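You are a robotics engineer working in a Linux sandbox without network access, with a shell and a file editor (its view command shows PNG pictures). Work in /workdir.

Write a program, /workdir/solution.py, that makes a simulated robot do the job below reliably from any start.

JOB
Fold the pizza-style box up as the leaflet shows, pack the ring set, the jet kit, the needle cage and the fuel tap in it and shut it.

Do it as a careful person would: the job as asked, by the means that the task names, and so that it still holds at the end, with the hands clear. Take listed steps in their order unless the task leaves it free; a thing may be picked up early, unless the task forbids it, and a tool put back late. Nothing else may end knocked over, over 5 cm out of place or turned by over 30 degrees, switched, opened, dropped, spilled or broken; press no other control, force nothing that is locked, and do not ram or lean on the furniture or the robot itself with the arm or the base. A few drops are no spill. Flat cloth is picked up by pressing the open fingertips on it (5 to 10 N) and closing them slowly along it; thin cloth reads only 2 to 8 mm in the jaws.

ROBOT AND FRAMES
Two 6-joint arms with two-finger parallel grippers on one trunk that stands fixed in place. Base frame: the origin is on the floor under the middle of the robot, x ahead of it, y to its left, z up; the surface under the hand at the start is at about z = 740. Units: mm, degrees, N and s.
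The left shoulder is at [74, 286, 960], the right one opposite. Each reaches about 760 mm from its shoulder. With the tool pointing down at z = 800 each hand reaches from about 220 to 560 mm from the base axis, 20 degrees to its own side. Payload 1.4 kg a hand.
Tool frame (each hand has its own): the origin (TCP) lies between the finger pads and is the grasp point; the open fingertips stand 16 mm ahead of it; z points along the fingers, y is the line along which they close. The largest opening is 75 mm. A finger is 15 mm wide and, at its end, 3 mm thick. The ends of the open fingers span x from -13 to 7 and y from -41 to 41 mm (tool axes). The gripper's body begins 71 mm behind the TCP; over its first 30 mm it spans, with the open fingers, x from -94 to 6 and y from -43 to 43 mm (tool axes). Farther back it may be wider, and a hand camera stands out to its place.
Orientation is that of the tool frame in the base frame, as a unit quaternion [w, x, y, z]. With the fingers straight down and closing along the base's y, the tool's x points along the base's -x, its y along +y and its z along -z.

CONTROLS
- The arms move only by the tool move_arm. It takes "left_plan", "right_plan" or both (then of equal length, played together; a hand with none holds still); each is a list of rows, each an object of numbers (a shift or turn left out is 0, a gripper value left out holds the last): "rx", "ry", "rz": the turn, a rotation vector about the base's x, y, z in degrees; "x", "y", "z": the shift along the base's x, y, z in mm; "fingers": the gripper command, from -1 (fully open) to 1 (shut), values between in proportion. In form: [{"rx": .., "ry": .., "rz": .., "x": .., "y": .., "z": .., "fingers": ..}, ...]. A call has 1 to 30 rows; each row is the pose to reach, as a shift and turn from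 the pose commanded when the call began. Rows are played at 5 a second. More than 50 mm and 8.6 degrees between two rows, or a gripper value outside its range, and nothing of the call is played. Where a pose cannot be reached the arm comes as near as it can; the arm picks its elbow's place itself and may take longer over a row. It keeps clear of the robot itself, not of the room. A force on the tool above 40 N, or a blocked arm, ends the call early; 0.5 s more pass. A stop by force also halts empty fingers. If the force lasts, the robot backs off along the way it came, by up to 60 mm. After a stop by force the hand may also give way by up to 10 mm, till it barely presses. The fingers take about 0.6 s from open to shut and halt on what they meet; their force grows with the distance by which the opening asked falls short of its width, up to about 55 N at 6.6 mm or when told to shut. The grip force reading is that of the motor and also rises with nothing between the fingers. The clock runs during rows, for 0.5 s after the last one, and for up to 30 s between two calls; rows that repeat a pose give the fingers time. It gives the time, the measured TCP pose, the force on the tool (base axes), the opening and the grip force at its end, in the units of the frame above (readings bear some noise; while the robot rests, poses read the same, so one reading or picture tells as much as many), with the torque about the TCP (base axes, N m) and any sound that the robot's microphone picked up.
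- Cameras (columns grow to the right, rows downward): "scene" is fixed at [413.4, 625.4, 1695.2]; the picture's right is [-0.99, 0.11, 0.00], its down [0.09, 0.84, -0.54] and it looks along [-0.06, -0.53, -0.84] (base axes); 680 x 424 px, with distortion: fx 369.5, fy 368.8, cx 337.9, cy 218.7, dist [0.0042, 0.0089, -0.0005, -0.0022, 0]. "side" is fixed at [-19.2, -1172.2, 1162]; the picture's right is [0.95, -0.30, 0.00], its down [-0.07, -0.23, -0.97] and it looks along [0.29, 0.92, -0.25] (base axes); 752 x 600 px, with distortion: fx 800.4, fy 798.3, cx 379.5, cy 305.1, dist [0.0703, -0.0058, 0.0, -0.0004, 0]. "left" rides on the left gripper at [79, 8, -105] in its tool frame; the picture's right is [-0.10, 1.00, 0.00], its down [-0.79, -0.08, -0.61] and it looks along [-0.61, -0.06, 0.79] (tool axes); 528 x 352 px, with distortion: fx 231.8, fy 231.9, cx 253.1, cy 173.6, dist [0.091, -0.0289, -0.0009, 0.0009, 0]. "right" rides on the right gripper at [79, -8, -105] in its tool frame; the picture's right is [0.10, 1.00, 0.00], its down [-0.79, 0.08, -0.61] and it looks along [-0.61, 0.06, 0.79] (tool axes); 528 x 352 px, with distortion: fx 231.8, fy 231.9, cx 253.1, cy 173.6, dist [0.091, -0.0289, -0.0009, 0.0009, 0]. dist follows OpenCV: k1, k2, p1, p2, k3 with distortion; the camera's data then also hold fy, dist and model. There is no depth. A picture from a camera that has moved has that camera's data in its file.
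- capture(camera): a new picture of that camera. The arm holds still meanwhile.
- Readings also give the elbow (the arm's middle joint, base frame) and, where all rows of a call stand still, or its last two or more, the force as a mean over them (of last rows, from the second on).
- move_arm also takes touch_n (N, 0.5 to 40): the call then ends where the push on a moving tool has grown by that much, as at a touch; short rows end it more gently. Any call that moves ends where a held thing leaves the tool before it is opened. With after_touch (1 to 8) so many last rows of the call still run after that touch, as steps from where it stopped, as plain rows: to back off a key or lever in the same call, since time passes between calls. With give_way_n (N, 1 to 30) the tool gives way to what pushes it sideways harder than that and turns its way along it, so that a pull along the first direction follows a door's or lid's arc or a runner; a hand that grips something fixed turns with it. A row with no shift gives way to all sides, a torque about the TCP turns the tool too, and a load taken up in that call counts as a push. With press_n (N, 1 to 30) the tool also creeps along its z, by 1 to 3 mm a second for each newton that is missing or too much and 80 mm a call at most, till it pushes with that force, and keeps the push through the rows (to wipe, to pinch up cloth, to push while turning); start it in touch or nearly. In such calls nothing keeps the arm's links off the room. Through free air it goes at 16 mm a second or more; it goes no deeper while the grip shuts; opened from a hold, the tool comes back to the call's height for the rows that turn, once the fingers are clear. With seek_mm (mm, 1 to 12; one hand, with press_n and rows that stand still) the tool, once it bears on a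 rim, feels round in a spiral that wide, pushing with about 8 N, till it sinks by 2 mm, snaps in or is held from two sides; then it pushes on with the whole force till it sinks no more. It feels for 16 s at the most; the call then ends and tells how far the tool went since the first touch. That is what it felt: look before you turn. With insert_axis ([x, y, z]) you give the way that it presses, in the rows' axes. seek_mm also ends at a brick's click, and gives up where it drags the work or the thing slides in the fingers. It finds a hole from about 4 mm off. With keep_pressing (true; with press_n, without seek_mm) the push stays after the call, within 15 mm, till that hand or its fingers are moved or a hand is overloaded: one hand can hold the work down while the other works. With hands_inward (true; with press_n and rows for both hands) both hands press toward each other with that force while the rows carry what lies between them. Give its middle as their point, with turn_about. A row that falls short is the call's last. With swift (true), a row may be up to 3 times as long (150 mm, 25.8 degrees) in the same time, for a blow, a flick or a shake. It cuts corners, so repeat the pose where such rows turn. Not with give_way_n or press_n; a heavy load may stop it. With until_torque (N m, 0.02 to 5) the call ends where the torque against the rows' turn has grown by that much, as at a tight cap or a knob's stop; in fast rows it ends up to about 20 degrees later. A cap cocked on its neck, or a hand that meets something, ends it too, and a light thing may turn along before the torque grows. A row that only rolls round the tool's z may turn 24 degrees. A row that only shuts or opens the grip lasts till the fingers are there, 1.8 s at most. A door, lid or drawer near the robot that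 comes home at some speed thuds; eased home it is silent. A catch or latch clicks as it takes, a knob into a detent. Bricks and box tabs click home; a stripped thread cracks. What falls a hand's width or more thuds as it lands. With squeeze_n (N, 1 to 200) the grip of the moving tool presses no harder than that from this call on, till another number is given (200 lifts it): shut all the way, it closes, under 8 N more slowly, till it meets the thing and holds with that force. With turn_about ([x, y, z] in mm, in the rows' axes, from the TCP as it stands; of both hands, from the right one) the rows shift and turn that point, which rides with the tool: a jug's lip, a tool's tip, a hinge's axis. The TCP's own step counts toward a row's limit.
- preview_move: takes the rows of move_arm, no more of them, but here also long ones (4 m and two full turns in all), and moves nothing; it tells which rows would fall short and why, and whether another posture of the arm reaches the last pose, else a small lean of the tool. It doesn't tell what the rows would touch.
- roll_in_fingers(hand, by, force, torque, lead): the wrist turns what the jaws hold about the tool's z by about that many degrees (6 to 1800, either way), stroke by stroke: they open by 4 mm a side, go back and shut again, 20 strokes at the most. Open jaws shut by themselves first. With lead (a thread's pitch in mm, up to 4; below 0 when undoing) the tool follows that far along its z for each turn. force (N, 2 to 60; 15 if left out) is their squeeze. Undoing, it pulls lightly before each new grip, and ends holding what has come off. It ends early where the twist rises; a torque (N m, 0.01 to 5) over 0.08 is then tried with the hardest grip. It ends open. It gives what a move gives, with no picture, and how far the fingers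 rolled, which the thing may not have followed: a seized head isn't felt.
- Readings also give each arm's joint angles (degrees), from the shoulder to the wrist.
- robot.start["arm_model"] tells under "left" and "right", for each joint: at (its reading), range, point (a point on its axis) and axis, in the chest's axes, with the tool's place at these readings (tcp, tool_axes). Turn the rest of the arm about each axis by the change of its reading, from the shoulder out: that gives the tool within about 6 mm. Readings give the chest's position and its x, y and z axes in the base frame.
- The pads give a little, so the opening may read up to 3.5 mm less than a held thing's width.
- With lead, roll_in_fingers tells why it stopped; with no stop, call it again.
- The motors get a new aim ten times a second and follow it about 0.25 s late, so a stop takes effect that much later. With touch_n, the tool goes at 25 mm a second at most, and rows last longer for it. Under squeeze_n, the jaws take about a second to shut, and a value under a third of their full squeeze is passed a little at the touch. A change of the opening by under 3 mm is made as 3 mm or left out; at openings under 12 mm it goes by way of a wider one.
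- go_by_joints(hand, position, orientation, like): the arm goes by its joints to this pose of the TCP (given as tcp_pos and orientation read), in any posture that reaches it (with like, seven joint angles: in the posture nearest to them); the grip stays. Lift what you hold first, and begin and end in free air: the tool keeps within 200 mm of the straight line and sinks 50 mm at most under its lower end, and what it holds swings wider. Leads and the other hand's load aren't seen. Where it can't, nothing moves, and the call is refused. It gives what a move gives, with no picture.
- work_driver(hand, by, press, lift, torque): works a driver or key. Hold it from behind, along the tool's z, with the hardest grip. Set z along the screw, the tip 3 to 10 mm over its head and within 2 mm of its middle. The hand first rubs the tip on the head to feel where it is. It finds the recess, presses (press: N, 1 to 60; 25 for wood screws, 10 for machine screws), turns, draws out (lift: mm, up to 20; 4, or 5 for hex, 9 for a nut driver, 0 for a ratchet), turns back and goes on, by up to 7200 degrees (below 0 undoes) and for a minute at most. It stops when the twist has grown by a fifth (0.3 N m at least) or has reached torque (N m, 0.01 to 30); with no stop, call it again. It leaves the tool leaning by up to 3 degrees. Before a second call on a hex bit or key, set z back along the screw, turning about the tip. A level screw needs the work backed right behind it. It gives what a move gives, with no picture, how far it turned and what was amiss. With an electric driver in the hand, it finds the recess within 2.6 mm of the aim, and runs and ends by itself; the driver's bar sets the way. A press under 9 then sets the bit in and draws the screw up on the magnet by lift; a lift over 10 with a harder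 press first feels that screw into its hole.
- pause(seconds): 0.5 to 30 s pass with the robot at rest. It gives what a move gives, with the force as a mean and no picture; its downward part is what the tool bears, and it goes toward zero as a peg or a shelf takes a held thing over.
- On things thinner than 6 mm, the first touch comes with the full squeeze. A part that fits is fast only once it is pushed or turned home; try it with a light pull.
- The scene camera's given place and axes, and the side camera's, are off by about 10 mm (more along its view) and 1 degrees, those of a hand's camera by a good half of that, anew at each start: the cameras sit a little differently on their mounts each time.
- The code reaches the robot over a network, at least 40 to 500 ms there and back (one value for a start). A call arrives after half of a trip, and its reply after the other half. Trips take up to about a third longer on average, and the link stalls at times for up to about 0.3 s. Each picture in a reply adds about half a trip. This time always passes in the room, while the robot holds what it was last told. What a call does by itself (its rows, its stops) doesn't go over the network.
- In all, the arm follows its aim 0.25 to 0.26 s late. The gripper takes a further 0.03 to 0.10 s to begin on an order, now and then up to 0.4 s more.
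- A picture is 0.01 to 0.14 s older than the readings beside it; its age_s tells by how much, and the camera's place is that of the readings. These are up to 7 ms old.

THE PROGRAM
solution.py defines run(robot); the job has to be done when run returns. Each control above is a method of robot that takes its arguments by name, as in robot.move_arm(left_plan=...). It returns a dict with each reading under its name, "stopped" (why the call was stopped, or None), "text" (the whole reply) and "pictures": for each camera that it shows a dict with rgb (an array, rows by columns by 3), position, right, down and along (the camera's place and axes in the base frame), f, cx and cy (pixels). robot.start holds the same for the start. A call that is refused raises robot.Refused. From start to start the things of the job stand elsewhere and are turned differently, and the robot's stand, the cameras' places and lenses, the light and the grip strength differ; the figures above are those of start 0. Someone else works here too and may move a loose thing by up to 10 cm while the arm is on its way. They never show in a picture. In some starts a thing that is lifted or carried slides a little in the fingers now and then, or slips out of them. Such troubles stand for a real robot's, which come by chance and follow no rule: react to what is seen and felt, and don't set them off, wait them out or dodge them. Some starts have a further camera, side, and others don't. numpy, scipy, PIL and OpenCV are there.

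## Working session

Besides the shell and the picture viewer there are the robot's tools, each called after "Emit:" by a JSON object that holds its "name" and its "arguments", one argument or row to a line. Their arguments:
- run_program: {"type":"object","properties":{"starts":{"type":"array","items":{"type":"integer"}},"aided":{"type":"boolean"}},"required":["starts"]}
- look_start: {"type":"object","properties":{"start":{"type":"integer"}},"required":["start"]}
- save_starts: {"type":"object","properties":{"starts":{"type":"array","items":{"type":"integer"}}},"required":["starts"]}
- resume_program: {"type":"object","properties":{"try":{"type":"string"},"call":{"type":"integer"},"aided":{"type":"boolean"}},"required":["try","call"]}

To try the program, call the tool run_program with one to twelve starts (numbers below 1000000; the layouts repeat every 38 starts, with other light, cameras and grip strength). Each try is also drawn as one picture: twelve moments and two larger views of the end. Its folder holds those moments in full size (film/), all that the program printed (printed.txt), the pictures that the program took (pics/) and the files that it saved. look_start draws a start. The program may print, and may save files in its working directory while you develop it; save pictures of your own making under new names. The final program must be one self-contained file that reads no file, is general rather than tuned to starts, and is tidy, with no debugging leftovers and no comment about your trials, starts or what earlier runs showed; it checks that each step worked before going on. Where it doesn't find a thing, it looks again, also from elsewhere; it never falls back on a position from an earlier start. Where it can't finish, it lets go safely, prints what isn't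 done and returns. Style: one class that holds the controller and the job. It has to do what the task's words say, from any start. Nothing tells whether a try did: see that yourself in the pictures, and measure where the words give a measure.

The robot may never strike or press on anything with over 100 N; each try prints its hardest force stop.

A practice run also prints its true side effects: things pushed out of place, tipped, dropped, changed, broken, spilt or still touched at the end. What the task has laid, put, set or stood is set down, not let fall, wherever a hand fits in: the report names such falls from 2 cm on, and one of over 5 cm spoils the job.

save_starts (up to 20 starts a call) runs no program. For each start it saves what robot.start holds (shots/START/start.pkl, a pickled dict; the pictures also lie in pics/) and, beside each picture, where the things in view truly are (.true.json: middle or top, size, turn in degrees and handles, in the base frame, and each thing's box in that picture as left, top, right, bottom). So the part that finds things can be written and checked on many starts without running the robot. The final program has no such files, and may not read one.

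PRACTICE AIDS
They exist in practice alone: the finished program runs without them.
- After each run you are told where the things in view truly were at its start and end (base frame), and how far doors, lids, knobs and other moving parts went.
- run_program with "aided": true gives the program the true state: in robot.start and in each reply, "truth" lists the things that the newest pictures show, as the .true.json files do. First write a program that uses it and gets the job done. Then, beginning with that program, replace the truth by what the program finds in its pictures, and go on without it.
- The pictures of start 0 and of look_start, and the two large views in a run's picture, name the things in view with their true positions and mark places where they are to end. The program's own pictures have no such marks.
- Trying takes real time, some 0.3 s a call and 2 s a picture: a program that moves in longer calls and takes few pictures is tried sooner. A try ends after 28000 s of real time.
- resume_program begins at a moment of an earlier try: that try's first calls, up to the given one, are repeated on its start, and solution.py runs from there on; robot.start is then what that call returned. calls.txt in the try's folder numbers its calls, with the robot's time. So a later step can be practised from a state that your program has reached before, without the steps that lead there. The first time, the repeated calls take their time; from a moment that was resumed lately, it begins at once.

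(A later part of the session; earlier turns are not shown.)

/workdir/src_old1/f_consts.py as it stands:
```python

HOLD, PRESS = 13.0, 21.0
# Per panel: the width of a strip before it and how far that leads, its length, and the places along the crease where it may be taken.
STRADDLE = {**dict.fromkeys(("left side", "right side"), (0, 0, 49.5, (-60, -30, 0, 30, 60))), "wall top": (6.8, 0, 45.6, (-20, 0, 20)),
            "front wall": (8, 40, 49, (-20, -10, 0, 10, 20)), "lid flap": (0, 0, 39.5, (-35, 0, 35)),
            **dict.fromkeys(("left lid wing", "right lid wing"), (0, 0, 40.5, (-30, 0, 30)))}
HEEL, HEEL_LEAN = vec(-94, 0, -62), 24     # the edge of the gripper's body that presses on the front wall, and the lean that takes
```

```bash
cd /workdir; cat src/e_fold.py src/f_consts.py
```

```text
    # ------------------------------------------------------------ folding

    def choose(self, options, what):
        """The best of (score, option) pairs."""
        if not options:
            raise Unfinished(what)
        return max(options, key=lambda pair: pair[0])[1]

    def leanings(self, hand, p, leans=(0, 15, 30), rolls=range(-105, 106, 30), swings=(0,)):
        """Tool axes for a hand at p: leaning out along the arm, swung across it and rolled, each with a small cost."""
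        origin, axes = self.box()
        arm = origin + axes @ p - vec(60, 300 * SIDE[hand], 0)
        for lean, swing, roll in product(leans, swings, rolls):
            yield (axes.T @ rz(atan(arm[1], arm[0])) @ ry(-lean) @ rx(swing) @ rz(roll) @ DOWN,
                   (abs(lean) + abs(swing)) / 30 + abs(roll) / 100)

    def holds(self, hand, obstacles, walls):
        """The ways in which a hand can hold the box still, by one of these walls or else by pressing on it.

        Each is a score, the balls where the hand is and where it is sent, and what to do."""
        found = []

        def add(score, q, load, action):
            if score > 0:
                found.append((score, *(np.concatenate(part) for part in zip(balls(hand, q), balls(hand, q + self.give(hand, q, load)))), action))

        for wall in walls:
            near = [self.obstacles({}, [n for n in NAMES if wall in lineage(n) or n in FRONT])]
            for grip in product((-1, 1), (-30, -15, 0, 15, 30), (-55, -25, 0, 25, 55)):
                score, path = self.rate(hand, [self.edge_grip(wall, *grip, 92, 6 * (not self.locked))], 30, near + obstacles, 8)
                add(score / 2 - abs(grip[1]) / 15, path[0], vec(0, 0, -8, 0, 0, 0), partial(self.hold_wall, hand, wall, grip))
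        for spot in () if walls else product((-45, 0, 45), (-55, -20, 20, 55, 115, 170), [CARD]):
            for R, cost in self.leanings(hand, spot, swings=(-15, 0, 15)):
                tip = fingertip(R, -UP)
                score, path = self.rate(hand, [(spot - R @ tip, R)], 0, obstacles, HOLD)
                add(score / 2 - cost - abs(spot[1]) / 40, path[0], np.r_[-UP * HOLD, tip], partial(self.hold_down, hand, vec(*spot), R))
        if self.holder == hand and bool(walls) == (self.width(hand) > 1.2):
            if walls or self.rate(hand, [self.pose(hand, self.aim[hand])], 0, obstacles)[0] > 2:
                add(7 - abs(self.pose(hand)[0][1]) / 40 * (not walls), self.aim[hand], self.load[hand], lambda: True)
        return found

    def team(self, hand, strokes, obstacles, what, walls=()):
        """Picks a hand's stroke from (score, joint path, plan) and sets the other hand to hold the box for it."""
        holds, pairs = self.holds(OTHER[hand], obstacles, walls), []
        for score, path, plan in strokes if holds else ():
            scores, centres, radii = (np.array(part) for part in list(zip(*holds))[:3])
            own, size = (np.concatenate(part) for part in zip(*(balls(hand, q) for q in path)))
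            gap = (cdist(centres.reshape(-1, 3), own) - size - radii.reshape(-1, 1)).reshape(len(holds), -1).min(1)
            total = score + scores + np.minimum(gap, 45) / 3 - 100 * (gap < 25)
            if total.max() > -50:
                pairs.append((total.max(), (holds[total.argmax()][3], plan, gap[total.argmax()])))
        hold, plan, _ = self.choose(pairs, what)
        return plan if hold() else None

    def hold_down(self, hand, spot, R):
        """Presses the card on the table with shut fingers."""
        self.let_go()
        tip = fingertip(R, -UP)
        self.travel(hand, self.nearest(hand, spot - R @ tip + UP * 16, R), 0, rest=0)
        poses, loads = self.landing((spot - R @ tip, R), tip, HOLD, 16)
        self.follow(hand, poses, load=loads, rest=0)
        self.holder = hand
        return True

    def hold_wall(self, hand, name, grip):
        """Grips a wall, stands it upright and presses it on the table."""
        self.let_go()
        held = self.take_wall(hand, name, grip)
        self.holder = hand
        if not held:
            self.let_go()
            return False
        pose = self.pose(hand) if self.locked else self.edge_grip(name, *grip, 93, 8)
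        self.follow(hand, [pose] * 3, load=[vec(0, 0, -f, 0, 0, 10) for f in (0, 4, 8)])
        if not self.locked:
            self.expect(name, 90, 2)
            self.expect("left front ear", 88, 6)
        self.doubt(PLACE, (3, 3, 1))
        return True

    def landing(self, pose, at, force, height):
        """Poses and loads that set the tool down gently from a height and then press with a force."""
        heights, forces = np.arange(height - 6, 0, -5), [*np.arange(0, min(force, 4), 1.3), *np.arange(4, force, 4), force]
        return ([(pose[0] + UP * z, pose[1]) for z in heights] + [pose] * len(forces),
                [np.r_[-UP * f, at] for f in [0] * len(heights) + forces])

    def let_go(self):
        """Lifts the hand that holds the box still."""
        if self.holder:
            hand, self.holder = self.holder, None
            p, R = self.pose(hand, self.aim[hand])
            if 1.2 < self.width(hand) < 20:
                self.follow(hand, [(p, R)], load=np.zeros(6), rest=0)
                self.grip(hand, 32)
                if not self.locked:
                    self.expect("left side", 78, 5)
            self.follow(hand, [(p + UP * z, R) for z in (0, 25, 40)], load=np.zeros(6), rest=0)

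    def edge_grip(self, name, flip, lean, along, a, tilt, depth=12, angles={}):
        """The pose that holds a wall standing at this angle by its faces, with the tool tilted inward over its crease."""
        middle, axis, out, up = crease(name, angles)
        pointing = out * sin(tilt) - up * cos(tilt)
        closing = flip * np.cross(axis, pointing)
        R = np.c_[np.cross(closing, pointing), closing, pointing] @ ry(lean)
        tip = fingertip(R, pointing) * (1, 0, 1)
        return middle + axis * along + (out * cos(a) + up * sin(a)) * (STRADDLE.get(name, (0, 49))[1] - depth) - R @ tip, R

    def ear_grip(self, name, flip, wall, a, lean=0):
        """The pose that holds an ear by its faces, for this angle of its wall and of the ear."""
        middle, axis, out, up = crease(name, {PANELS[name][0]: wall})
        closing = flip * unit((up * cos(a) - out * sin(a)) * (1, 1, 0))
        return (middle + (out * cos(a) + up * sin(a)) * 38 + axis * np.sign(axis[2]) * 24,
                np.c_[np.cross(UP, closing), closing, -UP] @ ry(lean))

    def turn_ear(self, name, low, high, goes=5):
        """Grips an ear and turns it in well past its place, till it stays between two angles."""
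        hand, wall, full = "right" if "front" in name else "left", PANELS[name][0], np.interp(low, (70, 86), (141, 176))
        for go in range(goes + 1):
            slope, start, options = self.angles()[wall], self.angles()[name], []
            if low <= start <= high:
                return
            if go == goes:
                raise Unfinished(f"turn in the {name}")
            full += 6 * (low - 15 < start < low)
            for end in (full, 130) if start < 55 else (full,) if start < low else (low - 22,):
                picks = np.linspace(start, min(end, 168), 7)
                obstacles = [self.obstacles({name: a, wall: 88}, [name, wall]) for a in picks]
                for flip, lean in product((-1, 1), (-24, -12, 0, 12, 24)):
                    score, path = self.rate(hand, [self.ear_grip(name, flip, slope if a == start else 87, a, lean) for a in picks], 3, obstacles)
                    if score > 0 and abs(np.diff(path, axis=0)).max() < 60:
                        cost = min(abs(path[0] - self.aim[hand]).max(), 60) / 20 + abs(lean) / 6 + (full - end) / 6
                        options.append((score - cost, path, (flip, lean, end, path)))
            plan = self.team(hand, options, obstacles[-1:], f"reach the {name}", SIDES * self.locked)
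            if plan is None:
                continue
            flip, lean, end, path = plan
            p, R = self.ear_grip(name, flip, slope, start, lean)
            if not self.approach(hand, p + UP * 34, R, 34, path):
                continue
            slope, start = self.angles()[wall], self.angles()[name]
            p, R = self.ear_grip(name, flip, slope, start, lean)
            self.follow(hand, [(p + UP * z, R) for z in (26, 16, 7, 0)], free=True)
            self.grip(hand, 0, 30)
            angles = [*np.linspace(start, end, 2 + int(abs(end - start) / 8))[1:], end]
            self.follow(hand, [self.ear_grip(name, flip, 88, a, lean) for a in angles])
            rest = 0.55 * end if end > start else low + 6
            self.follow(hand, [self.ear_grip(name, flip, 89, a, lean) for a in np.linspace(end, rest, 2 + int(abs(end - rest) / 8))[1:]])
            p, R = self.pose(hand)
            self.follow(hand, [(p + UP * z, R) for z in (0, 0, 0, 15, 35, 55)], [0, 26], np.zeros(6), free=True, squeeze_n=200)
            self.doubt(PLACE, (3, 3, 1))
            self.expect(name, min(rest - 4, 88), 8)
            if not self.locked:
                self.expect(wall, slope, 5)
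            self.look(hand, [{name: a} for a in range(0, 110, 13)])

    def take_wall(self, hand, name, grip, tilt=0):
        """Comes down over a raised wall's edge and grips it."""
        def pose():
            a = self.angles()[name]
            return self.edge_grip(name, *grip, a + tilt / 3, np.clip(a - 90, -10, 0) + tilt)

        if not self.approach(hand, pose()[0] + UP * 35, pose()[1], 34):
            return False
        p, R = pose()
        self.follow(hand, [(p - R[:, 2] * z, R) for z in (26, 16, 7, 0)], free=True)
        return self.grip(hand, 0, 30) > 1.2

    def slide(self, station, slack=1, goes=5):
        """Slides and turns the box to a station by one of its raised sides."""
        goal = self.station(station)

        def carried(pose, share):
            miss = (goal - self.state[PLACE]) * share
            return rz(miss[2]) @ pose[0] + self.box()[1].T @ vec(*miss[:2], 0), rz(miss[2]) @ pose[1]

        for _ in range(goes):
            if np.linalg.norm((goal - self.state[PLACE]) / (12, 18, 5)) < slack:
                return
            options = []
            for name in (n for n in SIDES if self.angles()[n] > 55):
                a = self.angles()[name]
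                obstacles = [self.obstacles({}, [n for n in NAMES if name in lineage(n)]), self.obstacles(dict.fromkeys(CREASES, 0))]
                for hand, tilt, *grip in product(HANDS, (0, 22), (-1, 1), (-30, -15, 0, 15, 30), (-50, -25, 0, 25, 50)):
                    pose = self.edge_grip(name, *grip, a + tilt / 3, np.clip(a - 90, -10, 0) + tilt)
                    for share in (1, 0.6, 0.3):
                        score, path = self.rate(hand, [pose, carried(pose, share)], 30, obstacles)
                        if score > 2 and abs(path[1] - path[0]).max() < 120:
                            cost = abs(grip[1]) / 8 + abs(grip[2] - 25) / 30 + abs(path[0] - self.aim[hand]).max() / 30 + tilt
                            options.append((score + 30 * share - cost, (hand, name, grip, tilt, share, path)))
                        if score > 2 or len(path) < 2:
                            break
            hand, name, grip, tilt, share, path = self.choose(options, "move the box")
            self.let_go()
            self.make_room(hand, path)
            if self.take_wall(hand, name, grip, tilt):
                p, R = self.pose(hand)
                end = carried((p + UP * 3, R), share)
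                self.follow(hand, [(p + UP * 3, R)] + self.line((p + UP * 3, R), end, 20) + [(end[0] - UP * 3, end[1])], free=True)
                (p1, R1), (origin, axes) = self.pose(hand), self.box()
                swing = turn_of(R1 @ R.T)[2]
                self.state[PLACE] += (*(axes @ (p1 - rz(swing) @ p))[:2], swing)
            p, R = self.pose(hand)
            self.grip(hand, 30)
            self.follow(hand, [(p + UP * z, R) for z in (15, 35, 55)], free=True)
            self.doubt(PLACE, (6, 6, 3))
            self.doubt(ANGLE[name], 0 if self.locked else 4)
            self.look(hand)
        raise Unfinished("move the box to where it can be folded")

    def straddle(self, name, flip, lean, along, start, end, tilt, style):
        """The poses, openings and angles by which one finger folds a panel while the other stands on the card inside its crease."""
        middle, axis, out, up = crease(name, self.angles())
        strip, length, _ = STRADDLE[name]

        def edge(a, reach=length):
            b = 0.2 * a
            return vec(strip * cos(b) + reach * cos(a) + 1.5 * sin(a), strip * sin(b) + reach * sin(a) - 1.5 * cos(a) - 1.5)

        inner, first = (style[0], style[1]) if edge(start)[1] < 8 else (52, 0)
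        inner = min(inner, OPEN - 5.5 - edge(start)[0])
        steps, inner = [(first, min(OPEN, inner + edge(start)[0] + (5.5 if first else OPEN)), inner, start)], inner - 3
        overlap, reach = min(22, (edge(start) + (inner, 0)) @ (-sin(first), cos(first))), None
        for a in np.linspace(start, end, 2 + int((end - start) / (6 if first else 8))):
            at = edge(a, reach or length) + (inner, 0)
            phi = atan(at[1], at[0])
            if a > tilt + 92 and start < 50:
                break
            if reach is None:
                phi = min(phi - np.degrees(np.arcsin(min(1, overlap / np.linalg.norm(at)))), first + a - start) if a < 90 else tilt
                if phi > tilt + 2 and start < 32:
                    break
                phi = min(phi, tilt, first + a - start)
                if a > phi + 90:
                    reach = length - at @ (-sin(phi), cos(phi)) / sin(a - phi)
                    at = edge(a, reach) + (inner, 0)
            steps.append((phi, at @ (cos(phi), sin(phi)), inner, a))
        poses = []
        for phi, width, inner, _ in steps:
            closing, pointing = -flip * (out * cos(phi) + up * sin(phi)), out * sin(phi) - up * cos(phi)
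            R = np.c_[np.cross(closing, pointing), closing, pointing] @ ry(lean)
            tip = fingertip(R, -up, width, flip) * (1, 0, 1) + (0, flip * width / 2, 0)
            poses.append((middle + axis * along - out * inner + up * (CARD / 2 + 3 * max(0, sin(phi))) - R @ tip, R))
        return poses, [step[1] for step in steps], [step[-1] for step in steps]

    def fold_flat(self, name, goal, station, goes=12):
        """Folds a panel that hangs on a flat one, in as many goes as it takes till it stays at the goal angle."""
        shares = {name: 0.2, "inner wall": 0.8} if name == "wall top" else {name: 1}
        end, moved = (goal + 9 * len(shares)) / 0.6, [n for n in NAMES if name in lineage(n)]
        for go in range(goes + 1):
            start, style = sum(self.angles()[n] for n in shares), STYLES[go % len(STYLES)]
            if start > goal - 4:
                return
            if go == goes:
                raise Unfinished(f"fold the {name}")
            if max(self.angles()[side] for side in SIDES) > 55 and (start < 55 or name not in SIDES or self.state[0] < 345):
                self.slide(station, 2.5)
            options, obstacles = [], {}
            for hand, flip, lean, along in product(HANDS, (-1, 1), (-20, -10, 0, 10, 20, 35), STRADDLE[name][2]):
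                for tilt in (40, 33, 26):
                    poses, widths, angles = self.straddle(name, flip, lean, along, start, end, tilt, style)
                    picks = 0, len(poses) // 2, -1
                    for a in (angles[i] for i in picks if angles[i] not in obstacles):
                        obstacles[a] = self.obstacles({n: a * share for n, share in shares.items()}, moved)
                    score, path = self.rate(hand, [poses[i] for i in picks], [widths[i] for i in picks], [obstacles[angles[i]] for i in picks], PRESS)
                    if score > 0:
                        away = abs(path[0] - self.aim[hand]).max()
                        options.append((min(score, 8) + tilt / 3 - abs(lean) / 6 - abs(along) / 100 - min(away, 40) / 10, (hand, flip, lean, along, tilt)))
                        break
            hand, flip, lean, along, tilt = self.choose(options, f"reach the {name}")
            self.let_go()
            poses, widths, _ = self.straddle(name, flip, lean, along, start, end, tilt, style)
            p, R = poses[0]
            if np.linalg.norm(self.pose(hand)[0] - p - UP * 20) > 55 or start < 12 or np.linalg.norm(turn_of(self.pose(hand)[1] @ R.T)) > 8:
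                if not self.approach(hand, p + UP * 16, R, widths[0], [self.solve(hand, *poses[-1])[0]]):
                    continue
            start = sum(self.angles()[n] for n in shares)
            poses, widths, angles = self.straddle(name, flip, lean, along, start, end, tilt, style)
            tip, flat = fingertip(R, -UP) * (1, 0, 1), start < 12
            down, loads = self.lead_in(hand, *self.landing(poses[0], tip + (0, flip * (widths[0] / 7 if flat else 30), 0), 16, 16))
            press = [np.r_[-UP * PRESS, tip + (0, flip * w / 2, 0)] for w in widths[1:]]
            if start < 50:
                inward = np.r_[-crease(name, {})[2] * style[2] * flat, 0, 0, 0]
                self.follow(hand, down + [poses[1]] * 2, [widths[0]] * len(down) + [widths[1] - 2], loads + [loads[-1] + inward], rest=0)
                first = [np.r_[-UP * PRESS, tip + (0, flip * widths[1] * y, 0)] + inward for y in (style[3] if flat else (0.45, 0.45))]
                self.follow(hand, [poses[1]] * len(first) + poses[2:], 0, first + [load + inward for load in press[1:]], rest=0, squeeze_n=16)
            else:
                self.follow(hand, down + poses[1:2] + poses[1:], [OPEN] * len(down) + [w - 2 for w in widths[1:2] * 2 + widths[1:]],
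                            loads + press[:1] + press, rest=2)
            rest = max(start, 0.6 * angles[-1] - 9 * len(shares))
            p, R = self.straddle(name, flip, lean, along, rest, max(end, rest + 10), tilt, style)[0][0]
            self.ease_off(hand, flip, tip, (p + UP * (16 + 40 * sin(rest)), R))
            self.doubt(PLACE, (5, 5, 1.5))
            for n, share in shares.items():
                self.expect(n, rest * share, 4 + 8 * share)
            self.gauge(hand, shares)
            self.note("GO", name, "style", style, "lean", lean, "from", round(start), "to", round(sum(self.angles()[n] for n in shares)))

    def ease_off(self, hand, flip, tip, goal):
        """Lets a folded panel spring back while one finger still holds the card down, and then lifts the hand."""
        for _ in range(4):
            (p, R), width = self.pose(hand), self.width(hand)
            opening = np.linspace(width, OPEN, 2 + int(max(0, OPEN - width) / 11))
            back = [(p + R @ (0, flip * (width - w) / 2, 0), R) for w in (*opening, OPEN)]
            press = [np.r_[-UP * 8, tip + (0, flip * w / 2, 0)] for w in (*opening, OPEN)]
            lifted = back[-1][0] + UP * 20, back[-1][1]
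            if self.follow(hand, back + [lifted] + self.line(lifted, goal, 40), [width + 1, width + 4, *opening[1:] + 3],
                           press + [np.zeros(6)], free=True, squeeze_n=200):
                return
        raise Unfinished("take the hand off the box")

    def lead_in(self, hand, poses, loads):
        """Puts the way from where the hand is before these poses and loads."""
        here, (p, R) = self.pose(hand, self.aim[hand]), poses[0]
        if here[0][2] - p[2] < 12:
            return poses, loads
        lead = [(vec(*p[:2], here[0][2] - 5), R)]
        lead += self.line(lead[0], (p + UP * 6, R), 16)
        return lead + poses, [np.zeros(6)] * len(lead) + loads

HOLD, PRESS = 13.0, 21.0
# Per panel: the width of a strip before it, its length, and the places along the crease where it may be taken.
STRADDLE = {**dict.fromkeys(("left side", "right side"), (0, 49.5, (-60, -30, 0, 30, 60))), "wall top": (6.8, 45.6, (-20, 0, 20)),
            "lid flap": (0, 41, (-35, 0, 35)), **dict.fromkeys(("left lid wing", "right lid wing"), (0, 41, (-30, 0, 30)))}
HEEL, HEEL_LEAN = vec(-94, 0, -62), 24     # the edge of the gripper's body that presses on the front wall, and the lean that takes

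SURE = 0.68                                 # the fit from which a part counts as found
# Where the left and the right hand look at the table from: place and roll.
STANCES = (((250, 210, 1000, 0), (250, -260, 1000, 0)), ((400, 120, 950, -30), (420, -230, 930, 20)), ((330, 330, 960, 20), (330, -380, 940, -15)))
# Ways to lift a flat panel: the inner fingertip's distance from the crease, the tool's tilt, its push inward, and where the load lies.
STYLES = ((14, -3, 4, (0.18, 0.3)), (52, -2.4, 0, (0.18, 0.3)), (52, -2.4, 4, (0.2, 0.3, 0.4)))
PAD = vec(-3, 0, 7)                         # the middle of what the fingers hold a part with
# Where the box is best worked on, near to and far from the robot.
STATIONS = {"front": ((365, -55, 10), (445, -145, -6)), "back": ((380, 85, -6), (445, 140, 1)), "lid": ((380, 10, -8), (445, 0, -8))}
SIDES = ("left side", "right side")
FRONT = ("front wall", "wall top", "inner wall", "left front ear", "right front ear")
```

```bash
cd /workdir; cat solution.py; cat src/j_job.py src/h_lid.py; cat dev.py
```

```text
import sys; sys.path.insert(0,'/workdir')
from x import *
class X(Dev):
    def roll_over(self):
        s, z = self.lip(32)
        steps = [(max(s, 25) + 22, z, 52, 44, 0, 0), (max(s, 15), z, 52, 44, 1, 0), (max(s, 15) / 2 - 3, (z + 74) / 2, 52, 44, 2, 0),
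                 (-10, 75, 52, 44, 3, -1), (-25, 74, 52, 44, 4, -2), (-29, 62, 40, 40, 2, -4), (-29, 48, 25, 34, 0.5, -5),
                 (-26, 34, 10, 29, -0.5, -6), (-22, 20, 0, 25, 0, -6)]
        picks = (0, 50, 30), (4, 90, 60), (-1, 90, 150)
        hand, (grip, poses, widths, loads) = "right", self.fork_stroke(steps, picks, (56, 48, 62), SIDES[:1])
        self.steer(hand, poses[:6], widths[:6], loads[:6], (2, 4, 5))
        def at(s,z,tilt,w,fy=0,fz=0,n=2):
            pose,tip=self.fork(*grip,s,z,tilt,w); self.go(hand,*pose,w,np.r_[0,fy,fz,tip],rest=n)
        for k in range(8):
            log('cycle',k)
            whole=self.follow(hand, poses[6:7] + poses[6:], widths[6:7] + widths[6:], loads[6:7] + loads[6:], rest=2)
            for _ in range(3):
                whole=whole or self.follow(hand, poses[-1:]*2, widths[-1], loads[-1], rest=2)
            if self.pose(hand)[0][2]<(59 if whole else 63): break
            self.go(hand, *poses[5], widths[5], np.zeros(6), rest=2)
        end = self.fork(grip[0], HEEL_LEAN, grip[2], -9, 16, -2, 10)[0]
        self.follow(hand, self.line(poses[-1], (end[0] + UP * 10, end[1]), 30), [24, 21, 18, 16], np.zeros(6), free=True)
        self.follow(hand, [end] * 3, 16, np.zeros(6))
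        def seat(f,w,**k):
            if self.locked: return
            self.follow(hand,[end]*3,w,[np.r_[-UP*(self.f+(f-self.f)*a),HEEL] for a in (.4,.8,1)],rest=2,**k); self.f=f
            log('   f',f,'w',w,k,'dq',inverse(hand,*self.sent[hand])[0]-self.joints(hand),{k:v for k,v in self.tang().items() if k in FRONT[:3]}.values(),self.tang()['right side'])
        self.f=0
        seat(10,16); seat(10,14); seat(17,14)
        self.let_go()
        for f,w in ((17,14),(23,14),(27,14),(27,10.5),(27,6),(27,11),(20,6),(20,11),(27,11),(30,11)) if self.var else ((17,11),(21,11),(24,11),(27,11),(27,7),(27,11),(27,7),(27,11),(30,11)):
            seat(f,w); t=self.tang()
            log('   f w',f,w,t['wall top'],t['inner wall'],'LS',t['left side'],'tab',round(6.8*sin(t['wall top'])+48.4*sin(180-t['wall top']-t['inner wall']),2),self.locked)
            if self.locked: break
def run(robot):
    s,f=boot(robot,['066_start6/look149','066_start10/look141'],X); s.var=int('10' in f[:12])
    guard(s.roll_over)

    # ------------------------------------------------------------ the job

    def fold_sides(self):
        sides = list(SIDES[::1 if self.state[0] > 385 else -1])
        try:
            self.fold_flat(sides[0], 76, "front")
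        except Unfinished:
            sides.reverse()
            self.fold_flat(sides[0], 76, "front")
        for side in sides[::-1]:
            self.fold_flat(side, 76, "front")

    def turn_front_ears(self):
        self.slide("front")
        for ear in ("right front ear", "left front ear"):
            self.turn_ear(ear, 71, 100)

    def turn_back_ears(self):
        self.slide("back")
        for ear in ("right back ear", "left back ear"):
            self.turn_ear(ear, 86, 100)

    def fold_wings(self):
        for name, goal in (("lid flap", 80), ("left lid wing", 90), ("right lid wing", 90)):
            self.fold_flat(name, goal, "back")

    def lift_lid(self):
        self.slide("lid")
        for low in (65, 65, 45, 35, 35):
            wall, lid = self.angles()["back wall"], self.angles()["lid"]
            if wall + lid < 10:
                self.raise_lid()
            else:
                self.stand_lid(low)
                if self.angles()["back wall"] > 24:
                    return
        raise Unfinished("stand the back wall and the lid up")

    def pack_parts(self):
        for name in PARTS:
            self.pack(name)

    def retire(self):
        self.let_go()
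        for hand in HANDS:
            self.park(hand)

    def steps(self):
        return [self.survey, self.clear_way, self.fold_sides, self.turn_front_ears, self.fold_front, self.turn_back_ears,
                self.fold_wings, self.lift_lid, self.pack_parts, self.shut, self.retire]

    def raise_lid(self):
        """Takes the lid by its flap and stands it up with the back wall."""
        flap = self.angles()["lid flap"]
        steps = [(a, 8 * min(1, a / 40), max(60, flap - a)) for a in np.linspace(0, 64, 13)]

        def poses(grip):
            return [self.edge_grip("lid flap", *grip, f, f - 90, 16, {"back wall": wall, "lid": lid}) for wall, lid, f in steps]

        picks = 0, 6, 12
        obstacles = [self.obstacles(dict(zip(("back wall", "lid", "lid flap"), steps[i])), ["lid flap", "lid"]) for i in picks]
        options = []
        for hand, *grip in product(["left"], (-1, 1), (-30, -15, 0, 15, 30), (0,)):
            score, path = self.rate(hand, [poses(grip)[i] for i in picks], 20, obstacles)
            if score > 0:
                options.append((score - abs(grip[1]) / 10, (hand, tuple(grip))))
        hand, grip = self.choose(options, "reach the lid's flap")
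        self.hold_down("right", vec(0, -45, CARD), rx(20) @ DOWN)
        if self.take_wall(hand, "lid flap", grip):
            self.follow(hand, poses(grip)[1:], rest=2)
            self.follow(hand, poses(grip)[-2:4:-1])
        p, R = self.pose(hand)
        self.follow(hand, [(p - R[:, 2] * z, R) for z in (0, 0, 15, 35, 55)], 30, free=True, squeeze_n=200)
        for name, angle, spread in (("back wall", 18, 8), ("lid", 2, 4), ("lid flap", 64, 6)):
            self.expect(name, angle, spread)
        self.look(hand, [{"back wall": a} for a in (0, 35)])

    def pointer(self, tip, tilt, roll):
        """The pose whose fingertips lie at a place, pointing down and by the tilt toward the lid's crease."""
        R = rx(tilt) @ rz(roll) @ DOWN
        return tip - R @ (0, 0, TIP), R

    def on_lid(self, wall, lid, reach, off):
        """The place so far along the lid from its crease and so far off its outer face."""
        middle, _, out, up = crease("lid", {"back wall": wall})
        return middle + (out * cos(lid) + up * sin(lid)) * reach + (out * sin(lid) - up * cos(lid)) * (off + CARD / 2)

    def pusher(self, total, low=65, off=0):
        """The pose that pushes on the lid's back when the two creases add up to an angle; once the lid is up, so far from its crease."""
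        wall = np.interp(total, (0, 40, 115), (0, 40, 90))
        reach = np.interp(total, (20, 45, 75), (148, 120, low))
        tip = self.on_lid(wall, total - wall, reach, off + np.interp(total, (20, 50), (12, 3)))
        return self.pointer(tip, -np.interp(total, (25, 45, 80, 130), (58, 65, 65, 30)), 0)

    def get_behind(self):
        """Puts the left hand's fingers under the lid's end."""
        p, R = self.pusher(12, off=9)
        self.travel("left", self.nearest("left", p + (0, 45, 5), R), 0)
        self.go("left", p, R, free=True)

    def stand_lid(self, low):
        """Pushes the back wall upright, so that it and the lid stay well up."""
        if self.holder != "right":
            self.hold_down("right", vec(0, -45, CARD), rx(20) @ DOWN)
        self.get_behind()
        self.follow("left", [self.pusher(a, low) for a in np.linspace(18, 116, 14)])
        p, R = self.pusher(12, off=9)
        self.follow("left", [self.pusher(a, low) for a in np.linspace(110, 18, 11)] + [(p, R), (p + (0, 45, 5), R)], free=True)
        self.let_go()
        p, R = self.pose("right")
        self.follow("right", [(p + UP * 25, R), (p + (0, 10, 60), R), (p + (0, 30, 90), R)], rest=2, free=True)
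        self.doubt(PLACE, (4, 4, 1.5))
        self.expect("back wall", 33, 7)
        self.expect("lid", 3, 5)
        self.look("right", [{"back wall": wall, "lid": lid} for wall, lid in ((15, 2), (15, 28), (30, 28))])

    def clamp(self, lid, width=OPEN):
        """The pose with one fingertip on the lid and, when wide open, the other behind the back wall."""
        front = self.on_lid(90, lid, 65, 2)
        R = rx(-np.degrees(np.arccos((96 - front[1]) / OPEN)) if width == OPEN else -38) @ DOWN
        return front - R @ (0, -width / 2, TIP), R

    def lower_lid(self, low):
        """Pushes the lid over while the right hand stops the box; True if the back wall then stands and the flap hangs before the box."""
        self.get_behind()
        self.holder = "left"
        if not self.approach("right", *self.pointer(vec(0, -115, 45), 50, 0), 0):
            return False
        self.go("right", *self.pointer(vec(0, -97, 36), 50, 0), free=True)
        self.follow("left", [self.pusher(a, low) for a in np.linspace(18, 122, 14)])
        lids, widths = (38, 44, 50, 56, 62, 68, 72), (15, 30, 45, 60, OPEN, OPEN, OPEN)
        self.follow("left", [self.clamp(*step) for step in zip(lids, widths)], widths)
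        self.follow("right", [self.pointer(vec(0, y, z), tilt, 0) for y, z, tilt in ((-105, 42, 45), (-115, 55, 37), (-115, 62, 30), (-110, 62, 25))], free=True)
        self.doubt(PLACE, (3, 5, 1))
        self.expect("back wall", 88, 3)
        self.expect("lid", 62, 8)
        return self.look("right", [{"back wall": 65, "lid": 70}]) and self.angles()["back wall"] > 78

    def tuck_flap(self):
        """Steers the flap in behind the front wall with the right hand while the left one presses the lid down."""
        self.steer("right", [self.pointer(vec(0, y, 62), 25, 0) for y in (-100, -90, -82, -76, -74)], [0] * 5,
                   [vec(0, f, 0, 0, 0, TIP) for f in (0, 1.2, 2.4, 4, 4)], (3,))
        self.follow("left", [self.clamp(a) for a in (75, 78, 81)], load=[vec(0, 0, -f, 0, -37, TIP) for f in (3, 6, 9)])
        self.go("right", *self.pointer(vec(0, -120, 85), 25, 0), load=np.zeros(6))
        self.follow("left", [self.clamp(a) for a in (84, 87, 90)], load=vec(0, 0, -9, 0, -37, TIP))
        self.go("right", *self.pointer(vec(0, -70, 80), 20, 0))
        poses, loads = self.landing(self.pointer(vec(0, -70, 53), 20, 0), vec(0, 0, TIP), 14, 22)
        self.follow("right", poses, load=loads, rest=3)
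        self.follow("right", [self.pointer(vec(0, -70 - z, 53 + z), 20, 0) for z in (0, 0, 10, 30, 60)], load=np.zeros(6))

    def shut(self):
        for low in (65, 50, 40):
            self.slide("lid", 2.5)
            if self.lower_lid(low):
                self.tuck_flap()
            if self.holder:
                (p, R), self.holder = self.pose("left", self.aim["left"]), None
                self.follow("left", [(p + vec(0, 0.4 + z / 200, 1) * z, R) for z in (0, 5, 15, 30, 60, 95, 130)], load=np.zeros(6), rest=3)
            self.travel("right", self.nearest("right", *self.pointer(vec(0, -110, 150), 20, 0)), 40)
            self.doubt(PLACE, (5, 8, 2))
            for name, angle in (("back wall", 87), ("lid", 90), ("lid flap", 88)):
                self.expect(name, angle, 10)
            sprung = [(87, 90, 20), (87, 78, 70), *((wall, lid, 70) for wall in (25, 40, 60) for lid in (5, 30, 50))]
            self.look("right", [dict(zip(("back wall", "lid", "lid flap"), angles)) for angles in sprung])
            if min(self.angles()["back wall"], self.angles()["lid"]) > 82 and self.angles()["lid flap"] > 60:
                return
        raise Unfinished("shut the lid")
from sol import *
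import sol,pickle,time,json,inspect,copy
np.set_printoptions(precision=1,suppress=True,linewidth=200)
SH={'left side':'LS','right side':'RS','left front ear':'LFE','right front ear':'RFE','left back ear':'LBE','right back ear':'RBE','front wall':'FW','wall top':'WT','inner wall':'IW','back wall':'BW','lid':'LID','left lid wing':'LW','right lid wing':'RW','lid flap':'FL'}
def log(*a):
    with open('log.txt','a') as f: print(' '.join(' '.join(map(str,a)).split()).replace('[ ','['),file=f)
class Spy:
    def __init__(s,r): s.r=r; s.n=0; s.start=r.start; s.Refused=r.Refused; s.truth={}; s.take(r.start)
    def take(s,rep):
        s.now={t['name']:t for t in rep.get('truth',[])}; s.truth.update(s.now); return rep
    def __getattr__(s,k):
        def f(**kw):
            s.n+=1; return s.take(getattr(s.r,k)(**kw))
        return f
def outline(s,name,pic,sc=2):
    im=cv2.resize(pic['rgb'],None,fx=sc,fy=sc,interpolation=cv2.INTER_CUBIC); R,c,_=s.camera(name); A,S=s.panels()
    for P,Rp,t in zip(OUTLINES,A,S):
        Q=np.vstack([np.linspace(a,b,max(2,int(np.linalg.norm(a-b)/2))) for a,b in zip(P,np.roll(P,-1,0))])
        X=np.c_[Q,np.full(len(Q),3.*(((c-t)@Rp)[2]>1.5))]@Rp.T+t; vis=cast(A,S,c,X)[1]>.985
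        for u in project(pic,X[vis&(((X-c)@R)[:,2]>20)],R,c).clip(-999,2000): cv2.circle(im,tuple(int(v) for v in ((u+.5)*sc-.5)*16),8,(255,0,0),-1,cv2.LINE_AA,4)
    return im[...,::-1]
def caller(): return next((f.function for f in inspect.stack(0)[2:] if f.function not in('follow','go','play','steer','look','fit','approach','gauge')),'')
def slim(r): return {k:v for k,v in r.items() if k not in('pictures','truth')}
class Dev(BoxPacker):
    aid=False
    def __init__(s,robot):
        super().__init__(Spy(robot)); s.old={}; log('start',time.strftime('%H:%M:%S'))
    def tang(s,t=None):
        t=s.robot.truth if t is None else t; return {k:t['pizza-style box '+k]['now'] for k in SH if 'pizza-style box '+k in t}
    def tbox(s):
        b=s.robot.truth.get('pizza-style box'); return b and vec(*b['centre'][:2],b['yaw'])
    def usetruth(s):
        s.state[PLACE]=s.tbox(); s.cov[PLACE]=0; s.cov[:,PLACE]=0; s.cov[PLACE,PLACE]=.5
        for k,v in s.tang(s.robot.now).items(): s.expect(k,v,.5)
    def status(s):
        b=s.robot.truth.get('pizza-style box'); t=s.tang(); ch={k:v for k,v in t.items() if abs(v-s.old.get(k,0))>1.4}; s.old.update(ch); out='|'
        if b and abs(s.tbox()-s.old.get('box',0)).max()>1.5: s.old['box']=s.tbox(); out+=f" {b['centre'][0]:.0f} {b['centre'][1]:.0f} {b['yaw']:.0f}"
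        if b and b['tilt']: out+=' t%d'%b['tilt']
        for k in PARTS:
            if k in s.robot.now:
                v=vec(*s.robot.now[k]['centre'],s.robot.now[k]['yaw'],s.robot.now[k]['tilt'])
                if k in s.old and abs(v-s.old[k]).max()>2.5: out+=f' {k[:4]}{v.round()}'.replace('. ',' ').replace('.]',']')
                if k not in s.old or abs(v-s.old[k]).max()>2.5: s.old[k]=v
        return out+' '+' '.join(f'{SH[k]}={v:.0f}' for k,v in ch.items())
    def play(s,paths,*a,**k):
        tag=caller(); ok=super().play(paths,*a,**k); L=s.reply; msg=f"{s.robot.n} {L['t']:.0f}s {tag}"; B=s.box()[1]
        for h in paths:
            p,R=s.pose(h); g,G=s.pose(h,s.aim[h]); msg+=f" {h[0]}:{p.round()} e{(p-g).round()} a{turn_of(R@G.T).round()} F{(vec(*L[h+'_force'])@B).round()} w{L[h+'_width']:.0f}/{L[h+'_finger_force']:.0f} D{np.linalg.norm(s.sent[h][0]-s.reading(h)[0]):.0f}".replace('. ',' ').replace('.]',']').replace('-0 ','0 ').replace('-0]','0]')
        extra=[l[:130] for l in L['text'].split('\n') if not l.startswith(('t:','left_','right_','chest','left joints allow','right joints allow','stops so far'))]
        log(msg,s.status(),extra or ''); return ok
    def note(s,*a): log('  ',*a)
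    def capture(s,name):
        pic=super().capture(name); s.shot=s.robot.n
        if name in HANDS: pickle.dump(dict(name=name,tag=caller(),pic=pic,me=s.dump(),reply=slim(s.reply),box=s.tbox(),ang=s.tang(s.robot.now),truth=s.robot.now,known=s.robot.truth),open(f'look{s.robot.n:03d}.pkl','wb'))
        return pic
    def locate(s,name,pic,*a,**k):
        if s.aid: s.usetruth()
        before=s.pose(name)[0]; r=super().locate(name,pic,*a,**k); t=s.tang(s.robot.now); be=None if s.tbox() is None else s.state[PLACE]-s.tbox()
        log(s.robot.n,' look',name[0],f'{s.fitted:.2f}','' if r else 'LOST','d',(s.pose(name)[0]-before).round(),*(['boxerr',be.round()] if be is not None and abs(be/(5,5,1.5)).max()>1 else []),*[f'{SH[k]}~{s.angles()[k]:.0f}({v:.0f})' for k,v in t.items() if abs(v-s.angles()[k])>3.5],s.status())
        cv2.imwrite(f'look{s.robot.n:03d}.jpg',outline(s,name,pic,1.5)); return r
    def choose(s,options,what):
        o=super().choose(options,what)
        if what!='see the box': log('  choose',what,len(options),round(max(x[0] for x in options),1),*[np.round(x[0]) if isinstance(x,tuple) and np.ndim(x[0])==1 else x[:3] if isinstance(x,tuple) else round(x) if isinstance(x,float) else x for x in [*o,*getattr(o[0],'args',[])[1:2]] if isinstance(x,(str,float,int,tuple))])
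        return o
    def dump(s): return copy.deepcopy({k:v for k,v in s.__dict__.items() if k not in('robot','reply')})
    def mark(s,name):
        pickle.dump((s.dump(),s.robot.n,s.robot.truth,slim(s.reply)),open(f'{name}.pkl','wb')); log('MARK',name,'call',s.robot.n,f"{s.reply['t']:.0f}s",time.strftime('%H:%M:%S'),s.tbox(),*[f'{SH[k]}={v:.0f}' for k,v in s.tang().items() if abs(v)>2])
    def load_me(s,d):
        s.__dict__.update(copy.deepcopy(d))
        if len(s.state)==50: k=np.r_[0:24,36:50]; s.state=s.state[k]; s.cov=s.cov[np.ix_(k,k)]; s.leaflet=np.zeros((0,3))
    def restore(s,f):
        d,s.robot.n,t,s.reply=pickle.load(open('/workdir/runs/'+f+'.pkl','rb')); s.load_me(d); s.robot.truth={**t,**s.robot.truth}
    def relook(s,f):
        d=pickle.load(open('/workdir/runs/'+f+'.pkl','rb')); s.load_me(d['me']); s.reply=d['reply']; s.robot.n=int(f[-3:]); s.robot.truth={**d['truth'],**s.robot.truth}; s.robot.now=d['truth']; s.locate(d['name'],d['pic'])
    def snap(s,*cams):
        for c in cams:
            pic=s.capture(c); keep=s.state.copy(),s.cov.copy(); s.usetruth(); cv2.imwrite(f'look{s.robot.n:03d}.jpg',outline(s,c,pic,1.5) if c in HANDS else pic['rgb'][...,::-1]); s.state,s.cov=keep
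    def job(s,first=None,last=None):
        import traceback
        on=first is None
        try:
            for f in s.steps():
                on=on or f.__name__==first
                if on: f(); s.mark(f.__name__)
                if f.__name__==last: break
            log('END ok')
        except Unfinished as e: log('END FAIL',e)
        except Exception: log('END CRASH',traceback.format_exc())
```

```bash
cd /workdir; ls -d runs/07[3-9]*; for d in runs/075* runs/076*; do echo == $d; grep -E "f w|cycle|END|click|stopp" $d/log.txt | cut -c1-170 | head -50; done
```

```text
runs/073_start6
runs/074_start10
runs/075_start6
runs/076_start10
== runs/075_start6
cycle 0
cycle 1
cycle 2
cycle 3
cycle 4
cycle 5
172 455s roll_over r:[-55 -79 45] e[1 -1 0] a[0 0 0] F[1 1 0] w26/1 D0 | RS=86 RFE=90 FW=90 WT=25 IW=121 ['stopped in row 9 (right hand): the held thing left the tool; th
174 460s roll_over r:[-46 -86 38] e[0 1 0] a[0 0 0] F[-1 0 1] w16/5 D0 | 382 -47 11 t1 RS=87 WT=45 IW=124 ['stopped in row 6 (right hand): the held thing left the tool; t
177 465s seat r:[-47 -86 34] e[0 1 0] a[0 0 0] F[-1 1 2] w12/11 D0 | WT=52 ['stopped in row 3 (right hand): the held thing left the tool; the commanded pose is now the me
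182 475s seat r:[-49 -84 32] e[-1 1 0] a[0 0 0] F[-1 -1 4] w9/57 D0 | 384 -45 9 IW=109 ['stopped in row 5 (right hand): the held thing left the tool; the commanded pose i
f w 17 11 71.5 108.7 LS 88.4 tab 6.28 False
f w 21 11 71.3 108.9 LS 88.4 tab 6.27 False
f w 24 11 71.3 108.9 LS 88.4 tab 6.27 False
f w 27 11 71.4 108.8 LS 88.4 tab 6.28 False
f w 27 7 71.6 108.5 LS 88.4 tab 6.37 False
187 485s seat r:[-55 -87 24] e[-1 0 -10] a[0 0 0] F[3 4 28] w11/0 D72 | 382 -45 10 RS=89 WT=89 IW=92 ['heard: click, click']
f w 27 11 89.0 91.5 LS 89.1 tab 6.38 True
END ok
== runs/076_start10
cycle 0
cycle 1
cycle 2
cycle 3
cycle 4
cycle 5
164 372s roll_over r:[-51 -86 69] e[0 -1 0] a[0 0 0] F[3 0 2] w29/0 D0 | RFE=96 FW=90 IW=87 ['stopped in row 6 (right hand): the held thing left the tool; the commanded p
cycle 6
169 383s roll_over r:[-52 -83 47] e[1 -1 0] a[0 0 0] F[1 1 0] w17/5 D0 | WT=38 IW=124 ['stopped in row 4 (right hand): the held thing left the tool; the commanded pose is
171 386s seat r:[-55 -83 41] e[0 1 0] a[0 0 0] F[0 0 2] w14/0 D0 | RS=88 WT=50 IW=121 ['stopped in row 3 (right hand): the held thing left the tool; the commanded pose is
f w 17 14 70.5 104.0 LS 88.3 tab 11.05 False
f w 23 14 70.6 103.9 LS 88.3 tab 11.05 False
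f w 27 14 70.7 103.7 LS 88.3 tab 11.14 False
f w 27 10.5 70.0 105.1 LS 88.2 tab 10.52 False
f w 27 6 70.2 109.9 LS 88.5 tab 6.31 False
181 402s seat r:[-59 -87 30] e[-6 0 -5] a[0 1 1] F[-1 3 29] w12/0 D71 | RS=89 WT=90 IW=91 ['heard: click, click']
f w 27 11 89.9 90.7 LS 89.2 tab 6.29 True
END ok
```

```bash
cd /workdir; tail -12 runs/066_start9/log.txt | cut -c1-330; echo; grep -n -E "MARK|GO " runs/066_start30/log.txt | cut -c1-200; tail -32 runs/066_start30/log.txt | cut -c1-260
```

```text
138 314s fold_flat r:[-4 -144 30] e[-4 -4 -7] a[-2 0 -1] F[2 -7 19] w43/12 D74 | 348 -50 8 WT=3 IW=44
139 318s ease_off r:[0 -160 48] e[0 -1 0] a[0 0 0] F[6 1 -1] w75/0 D5 | 347 -47 8 WT=-1 IW=19
140 look r 0.76 d [1. -5. 0.] boxerr [18. -4. -1.] WT~3(-1) IW~14(19) |
GO wall top style (14, -3, 4, (0.18, 0.3)) lean -20 from 0 to 17
choose reach the wall top 2 17.4 right 1 -20 0 40
141 323s fold_flat r:[-3 -158 19] e[-3 1 -2] a[0 1 0] F[-5 -2 22] w67/12 D48 |
142 326s fold_flat r:[-6 -137 29] e[-6 -2 -7] a[-1 0 -1] F[0 -3 20] w43/6 D61 | 346 -40 8 WT=1 IW=65 ['the right forearm leant on something, up to 5 N']
143 327s ease_off r:[-6 -137 29] e[0 1 0] a[0 0 0] F[1 0 15] w43/0 D44 | IW=58 ['right hand out of reach, approached as far as the arm can: row 1 (row 1: the arm would meet the other arm; short by 17.0 mm and 3.']
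144 328s ease_off r:[-6 -137 29] e[0 1 0] a[0 0 0] F[0 0 13] w43/0 D44 | ['right hand out of reach, approached as far as the arm can: row 1 (row 1: the arm would meet the other arm; short by 17.0 mm and 7.']
145 329s ease_off r:[-6 -138 29] e[0 1 0] a[0 0 0] F[0 1 14] w43/0 D44 | ['right hand out of reach, approached as far as the arm can: row 1 (row 1: the arm would meet the other arm; short by 18.0 mm and 7.']
146 330s ease_off r:[-6 -138 29] e[0 1 0] a[0 0 0] F[1 0 13] w43/0 D44 | ['right hand out of reach, approached as far as the arm can: row 1 (row 1: the arm would meet the other arm; short by 17.0 mm and 7.']
END FAIL take the hand off the box

4:MARK survey call 6 5s 14:34:03 [430. 302. -38.]
46:MARK clear_way call 47 85s 14:36:01 [430. 302. -38.]
54:GO left side style (14, -3, 4, (0.18, 0.3)) lean 0 from 0 to 20
61:GO left side style (52, -2.4, 0, (0.18, 0.3)) lean 0 from 20 to 34
67:GO left side style (52, -2.4, 4, (0.2, 0.3, 0.4)) lean 0 from 34 to 70
72:GO left side style (14, -3, 4, (0.18, 0.3)) lean 0 from 70 to 76
97:GO right side style (14, -3, 4, (0.18, 0.3)) lean 0 from 0 to 17
105:GO right side style (52, -2.4, 0, (0.18, 0.3)) lean 0 from 17 to 35
111:GO right side style (52, -2.4, 4, (0.2, 0.3, 0.4)) lean 0 from 35 to 69
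125:GO right side style (14, -3, 4, (0.18, 0.3)) lean 0 from 71 to 75
126:MARK fold_sides call 113 250s 14:40:07 [362. -68. 8.] LS=74 RS=74
146:MARK turn_front_ears call 132 305s 14:41:38 [362. -68. 7.] LS=76 RS=74 LFE=74 RFE=74
155:GO wall top style (14, -3, 4, (0.18, 0.3)) lean -20 from 0 to 17
161:GO wall top style (52, -2.4, 0, (0.18, 0.3)) lean -20 from 17 to 32
171 382s roll_over r:[-55 -75 69] e[0 7 31] a[2 1 0] F[-2 -3 29] w26/6 D52 | RS=79 IW=87
172 384s roll_over r:[-54 -90 66] e[1 -2 3] a[0 1 0] F[-5 1 4] w40/0 D4 | RS=78 RFE=90 WT=8 IW=69
173 387s roll_over r:[-55 -76 65] e[0 6 27] a[2 1 0] F[-2 -4 29] w26/6 D54 | RS=80 WT=9 IW=96
174 389s roll_over r:[-55 -91 64] e[1 -3 1] a[-1 0 0] F[-6 1 2] w40/1 D3 | RS=77 RFE=87 FW=79 WT=8 IW=86
175 392s roll_over r:[-55 -75 67] e[0 7 29] a[4 1 0] F[-4 -5 30] w28/20 D55 | RS=81 RFE=101 FW=91 IW=92
176 395s roll_over r:[-55 -91 63] e[0 -3 0] a[-1 0 0] F[-6 1 2] w41/1 D3 | RS=78 RFE=86 FW=78 IW=90
177 397s roll_over r:[-56 -97 110] e[-1 0 0] a[0 0 0] F[-6 -2 1] w34/0 D3 | RS=74 RFE=76 FW=52 WT=2 IW=58
178 look r 0.62 d [1. -4. -0.] boxerr [7. 7. 1.] |
choose reach the front wall with both hands 18 40.0 [1 0 56] 49
179 402s travel r:[-54 -185 82] e[1 0 -1] a[0 0 0] F[1 -1 2] w44/0 D7 |
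180 look r 0.52 d [1. -3. 1.] boxerr [5. 8. 1.] LFE~86(90) WT~7(2) |
181 404s roll_over r:[-60 -134 71] e[-5 6 4] a[0 1 0] F[4 -3 -2] w44/0 D7 | RS=72 RFE=78 FW=59 IW=62
182 406s roll_over r:[-55 -106 68] e[-3 6 1] a[1 1 0] F[6 -4 -3] w44/0 D7 | RS=70 RFE=84 FW=76 IW=70
183 407s roll_over r:[-54 -96 64] e[-2 3 -2] a[0 0 0] F[5 -6 -2] w44/1 D5 | RFE=97 FW=89 IW=65
184 408s roll_over r:[-54 -94 66] e[-2 -2 2] a[1 0 0] F[4 -7 4] w40/1 D10 | RFE=101 FW=91 WT=6
185 410s roll_over r:[-55 -80 76] e[0 2 39] a[2 1 0] F[-3 -6 30] w25/0 D53 | RS=74 RFE=105 WT=9 IW=73
186 413s roll_over r:[-54 -91 66] e[1 -3 3] a[-1 0 0] F[-4 0 3] w40/0 D5 | RFE=95 FW=88 WT=5 IW=76
187 416s roll_over r:[-55 -81 70] e[0 1 32] a[1 1 0] F[-3 -4 29] w28/13 D52 | RS=80 RFE=100 FW=91 WT=8 IW=90
188 418s roll_over r:[-54 -92 63] e[1 -3 0] a[-1 0 0] F[-5 1 3] w40/1 D3 | RS=78 RFE=89 FW=87 WT=6 IW=82
189 420s roll_over r:[-53 -84 64] e[1 -1 0] a[0 0 0] F[1 0 2] w26/5 D0 | RS=82 RFE=91 FW=90 WT=12 IW=107 ['stopped in row 9 (right hand): the force on the tool passed its limit at 40 N (the readings are from after the stop); the commande']
190 423s roll_over r:[-55 -92 61] e[0 -4 -2] a[0 -1 0] F[0 -2 5] w40/1 D6 | RS=78 RFE=88 FW=84 WT=6 IW=88
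191 425s roll_over r:[-54 -82 55] e[1 0 17] a[2 0 0] F[-2 -4 27] w26/7 D43 | RS=84 RFE=91 FW=90 WT=20 IW=113
192 428s roll_over r:[-55 -102 45] e[0 -14 -18] a[-4 -1 0] F[-7 -1 -3] w41/6 D21 | 382 -72 8 t6 RS=85 RFE=90 WT=17 IW=122 BW=2
193 430s roll_over r:[-50 -105 74] e[0 -1 0] a[0 0 0] F[1 2 4] w34/2 D0 | 384 -72 8 t9 FW=89 WT=20 IW=119 ['stopped in row 6 (right hand): the held thing left the tool; the commanded pose is now the measured one']
194 look r 0.33 LOST d [0. 0. 0.] boxerr [-5. 29. 2.] RS~78(86) RFE~80(90) FW~53(89) WT~12(20) IW~65(119) | t9
195 433s let_go l:[-88 47 68] e[0 0 0] a[0 0 0] F[-2 1 2] w2/31 D6 | t9
197 435s let_go l:[-84 40 115] e[4 -7 6] a[-2 -1 0] F[0 0 -3] w32/0 D6 | 385 -70 9 t7 LS=86 IW=117
198 438s travel l:[-93 285 258] e[-3 -1 0] a[0 0 0] F[-1 -1 -3] w32/0 D8 | t7
199 441s travel r:[-164 -191 254] e[-8 -2 -8] a[1 0 1] F[-1 3 -3] w34/0 D9 | 297 -169 2 LS=76 RS=74 LFE=76 RFE=75 FW=50 WT=11 IW=70 ['heard: thud']
201 look l 0.85 d [-2. -5. 0.] boxerr [-3. 13. 0.] LFE~88(76) RFE~80(75) IW~65(70) |
201 look r 0.70 d [-9. 15. -1.] boxerr [5. 9. 1.] LFE~91(76) RFE~80(75) |
END FAIL reach the front wall with both hands
```

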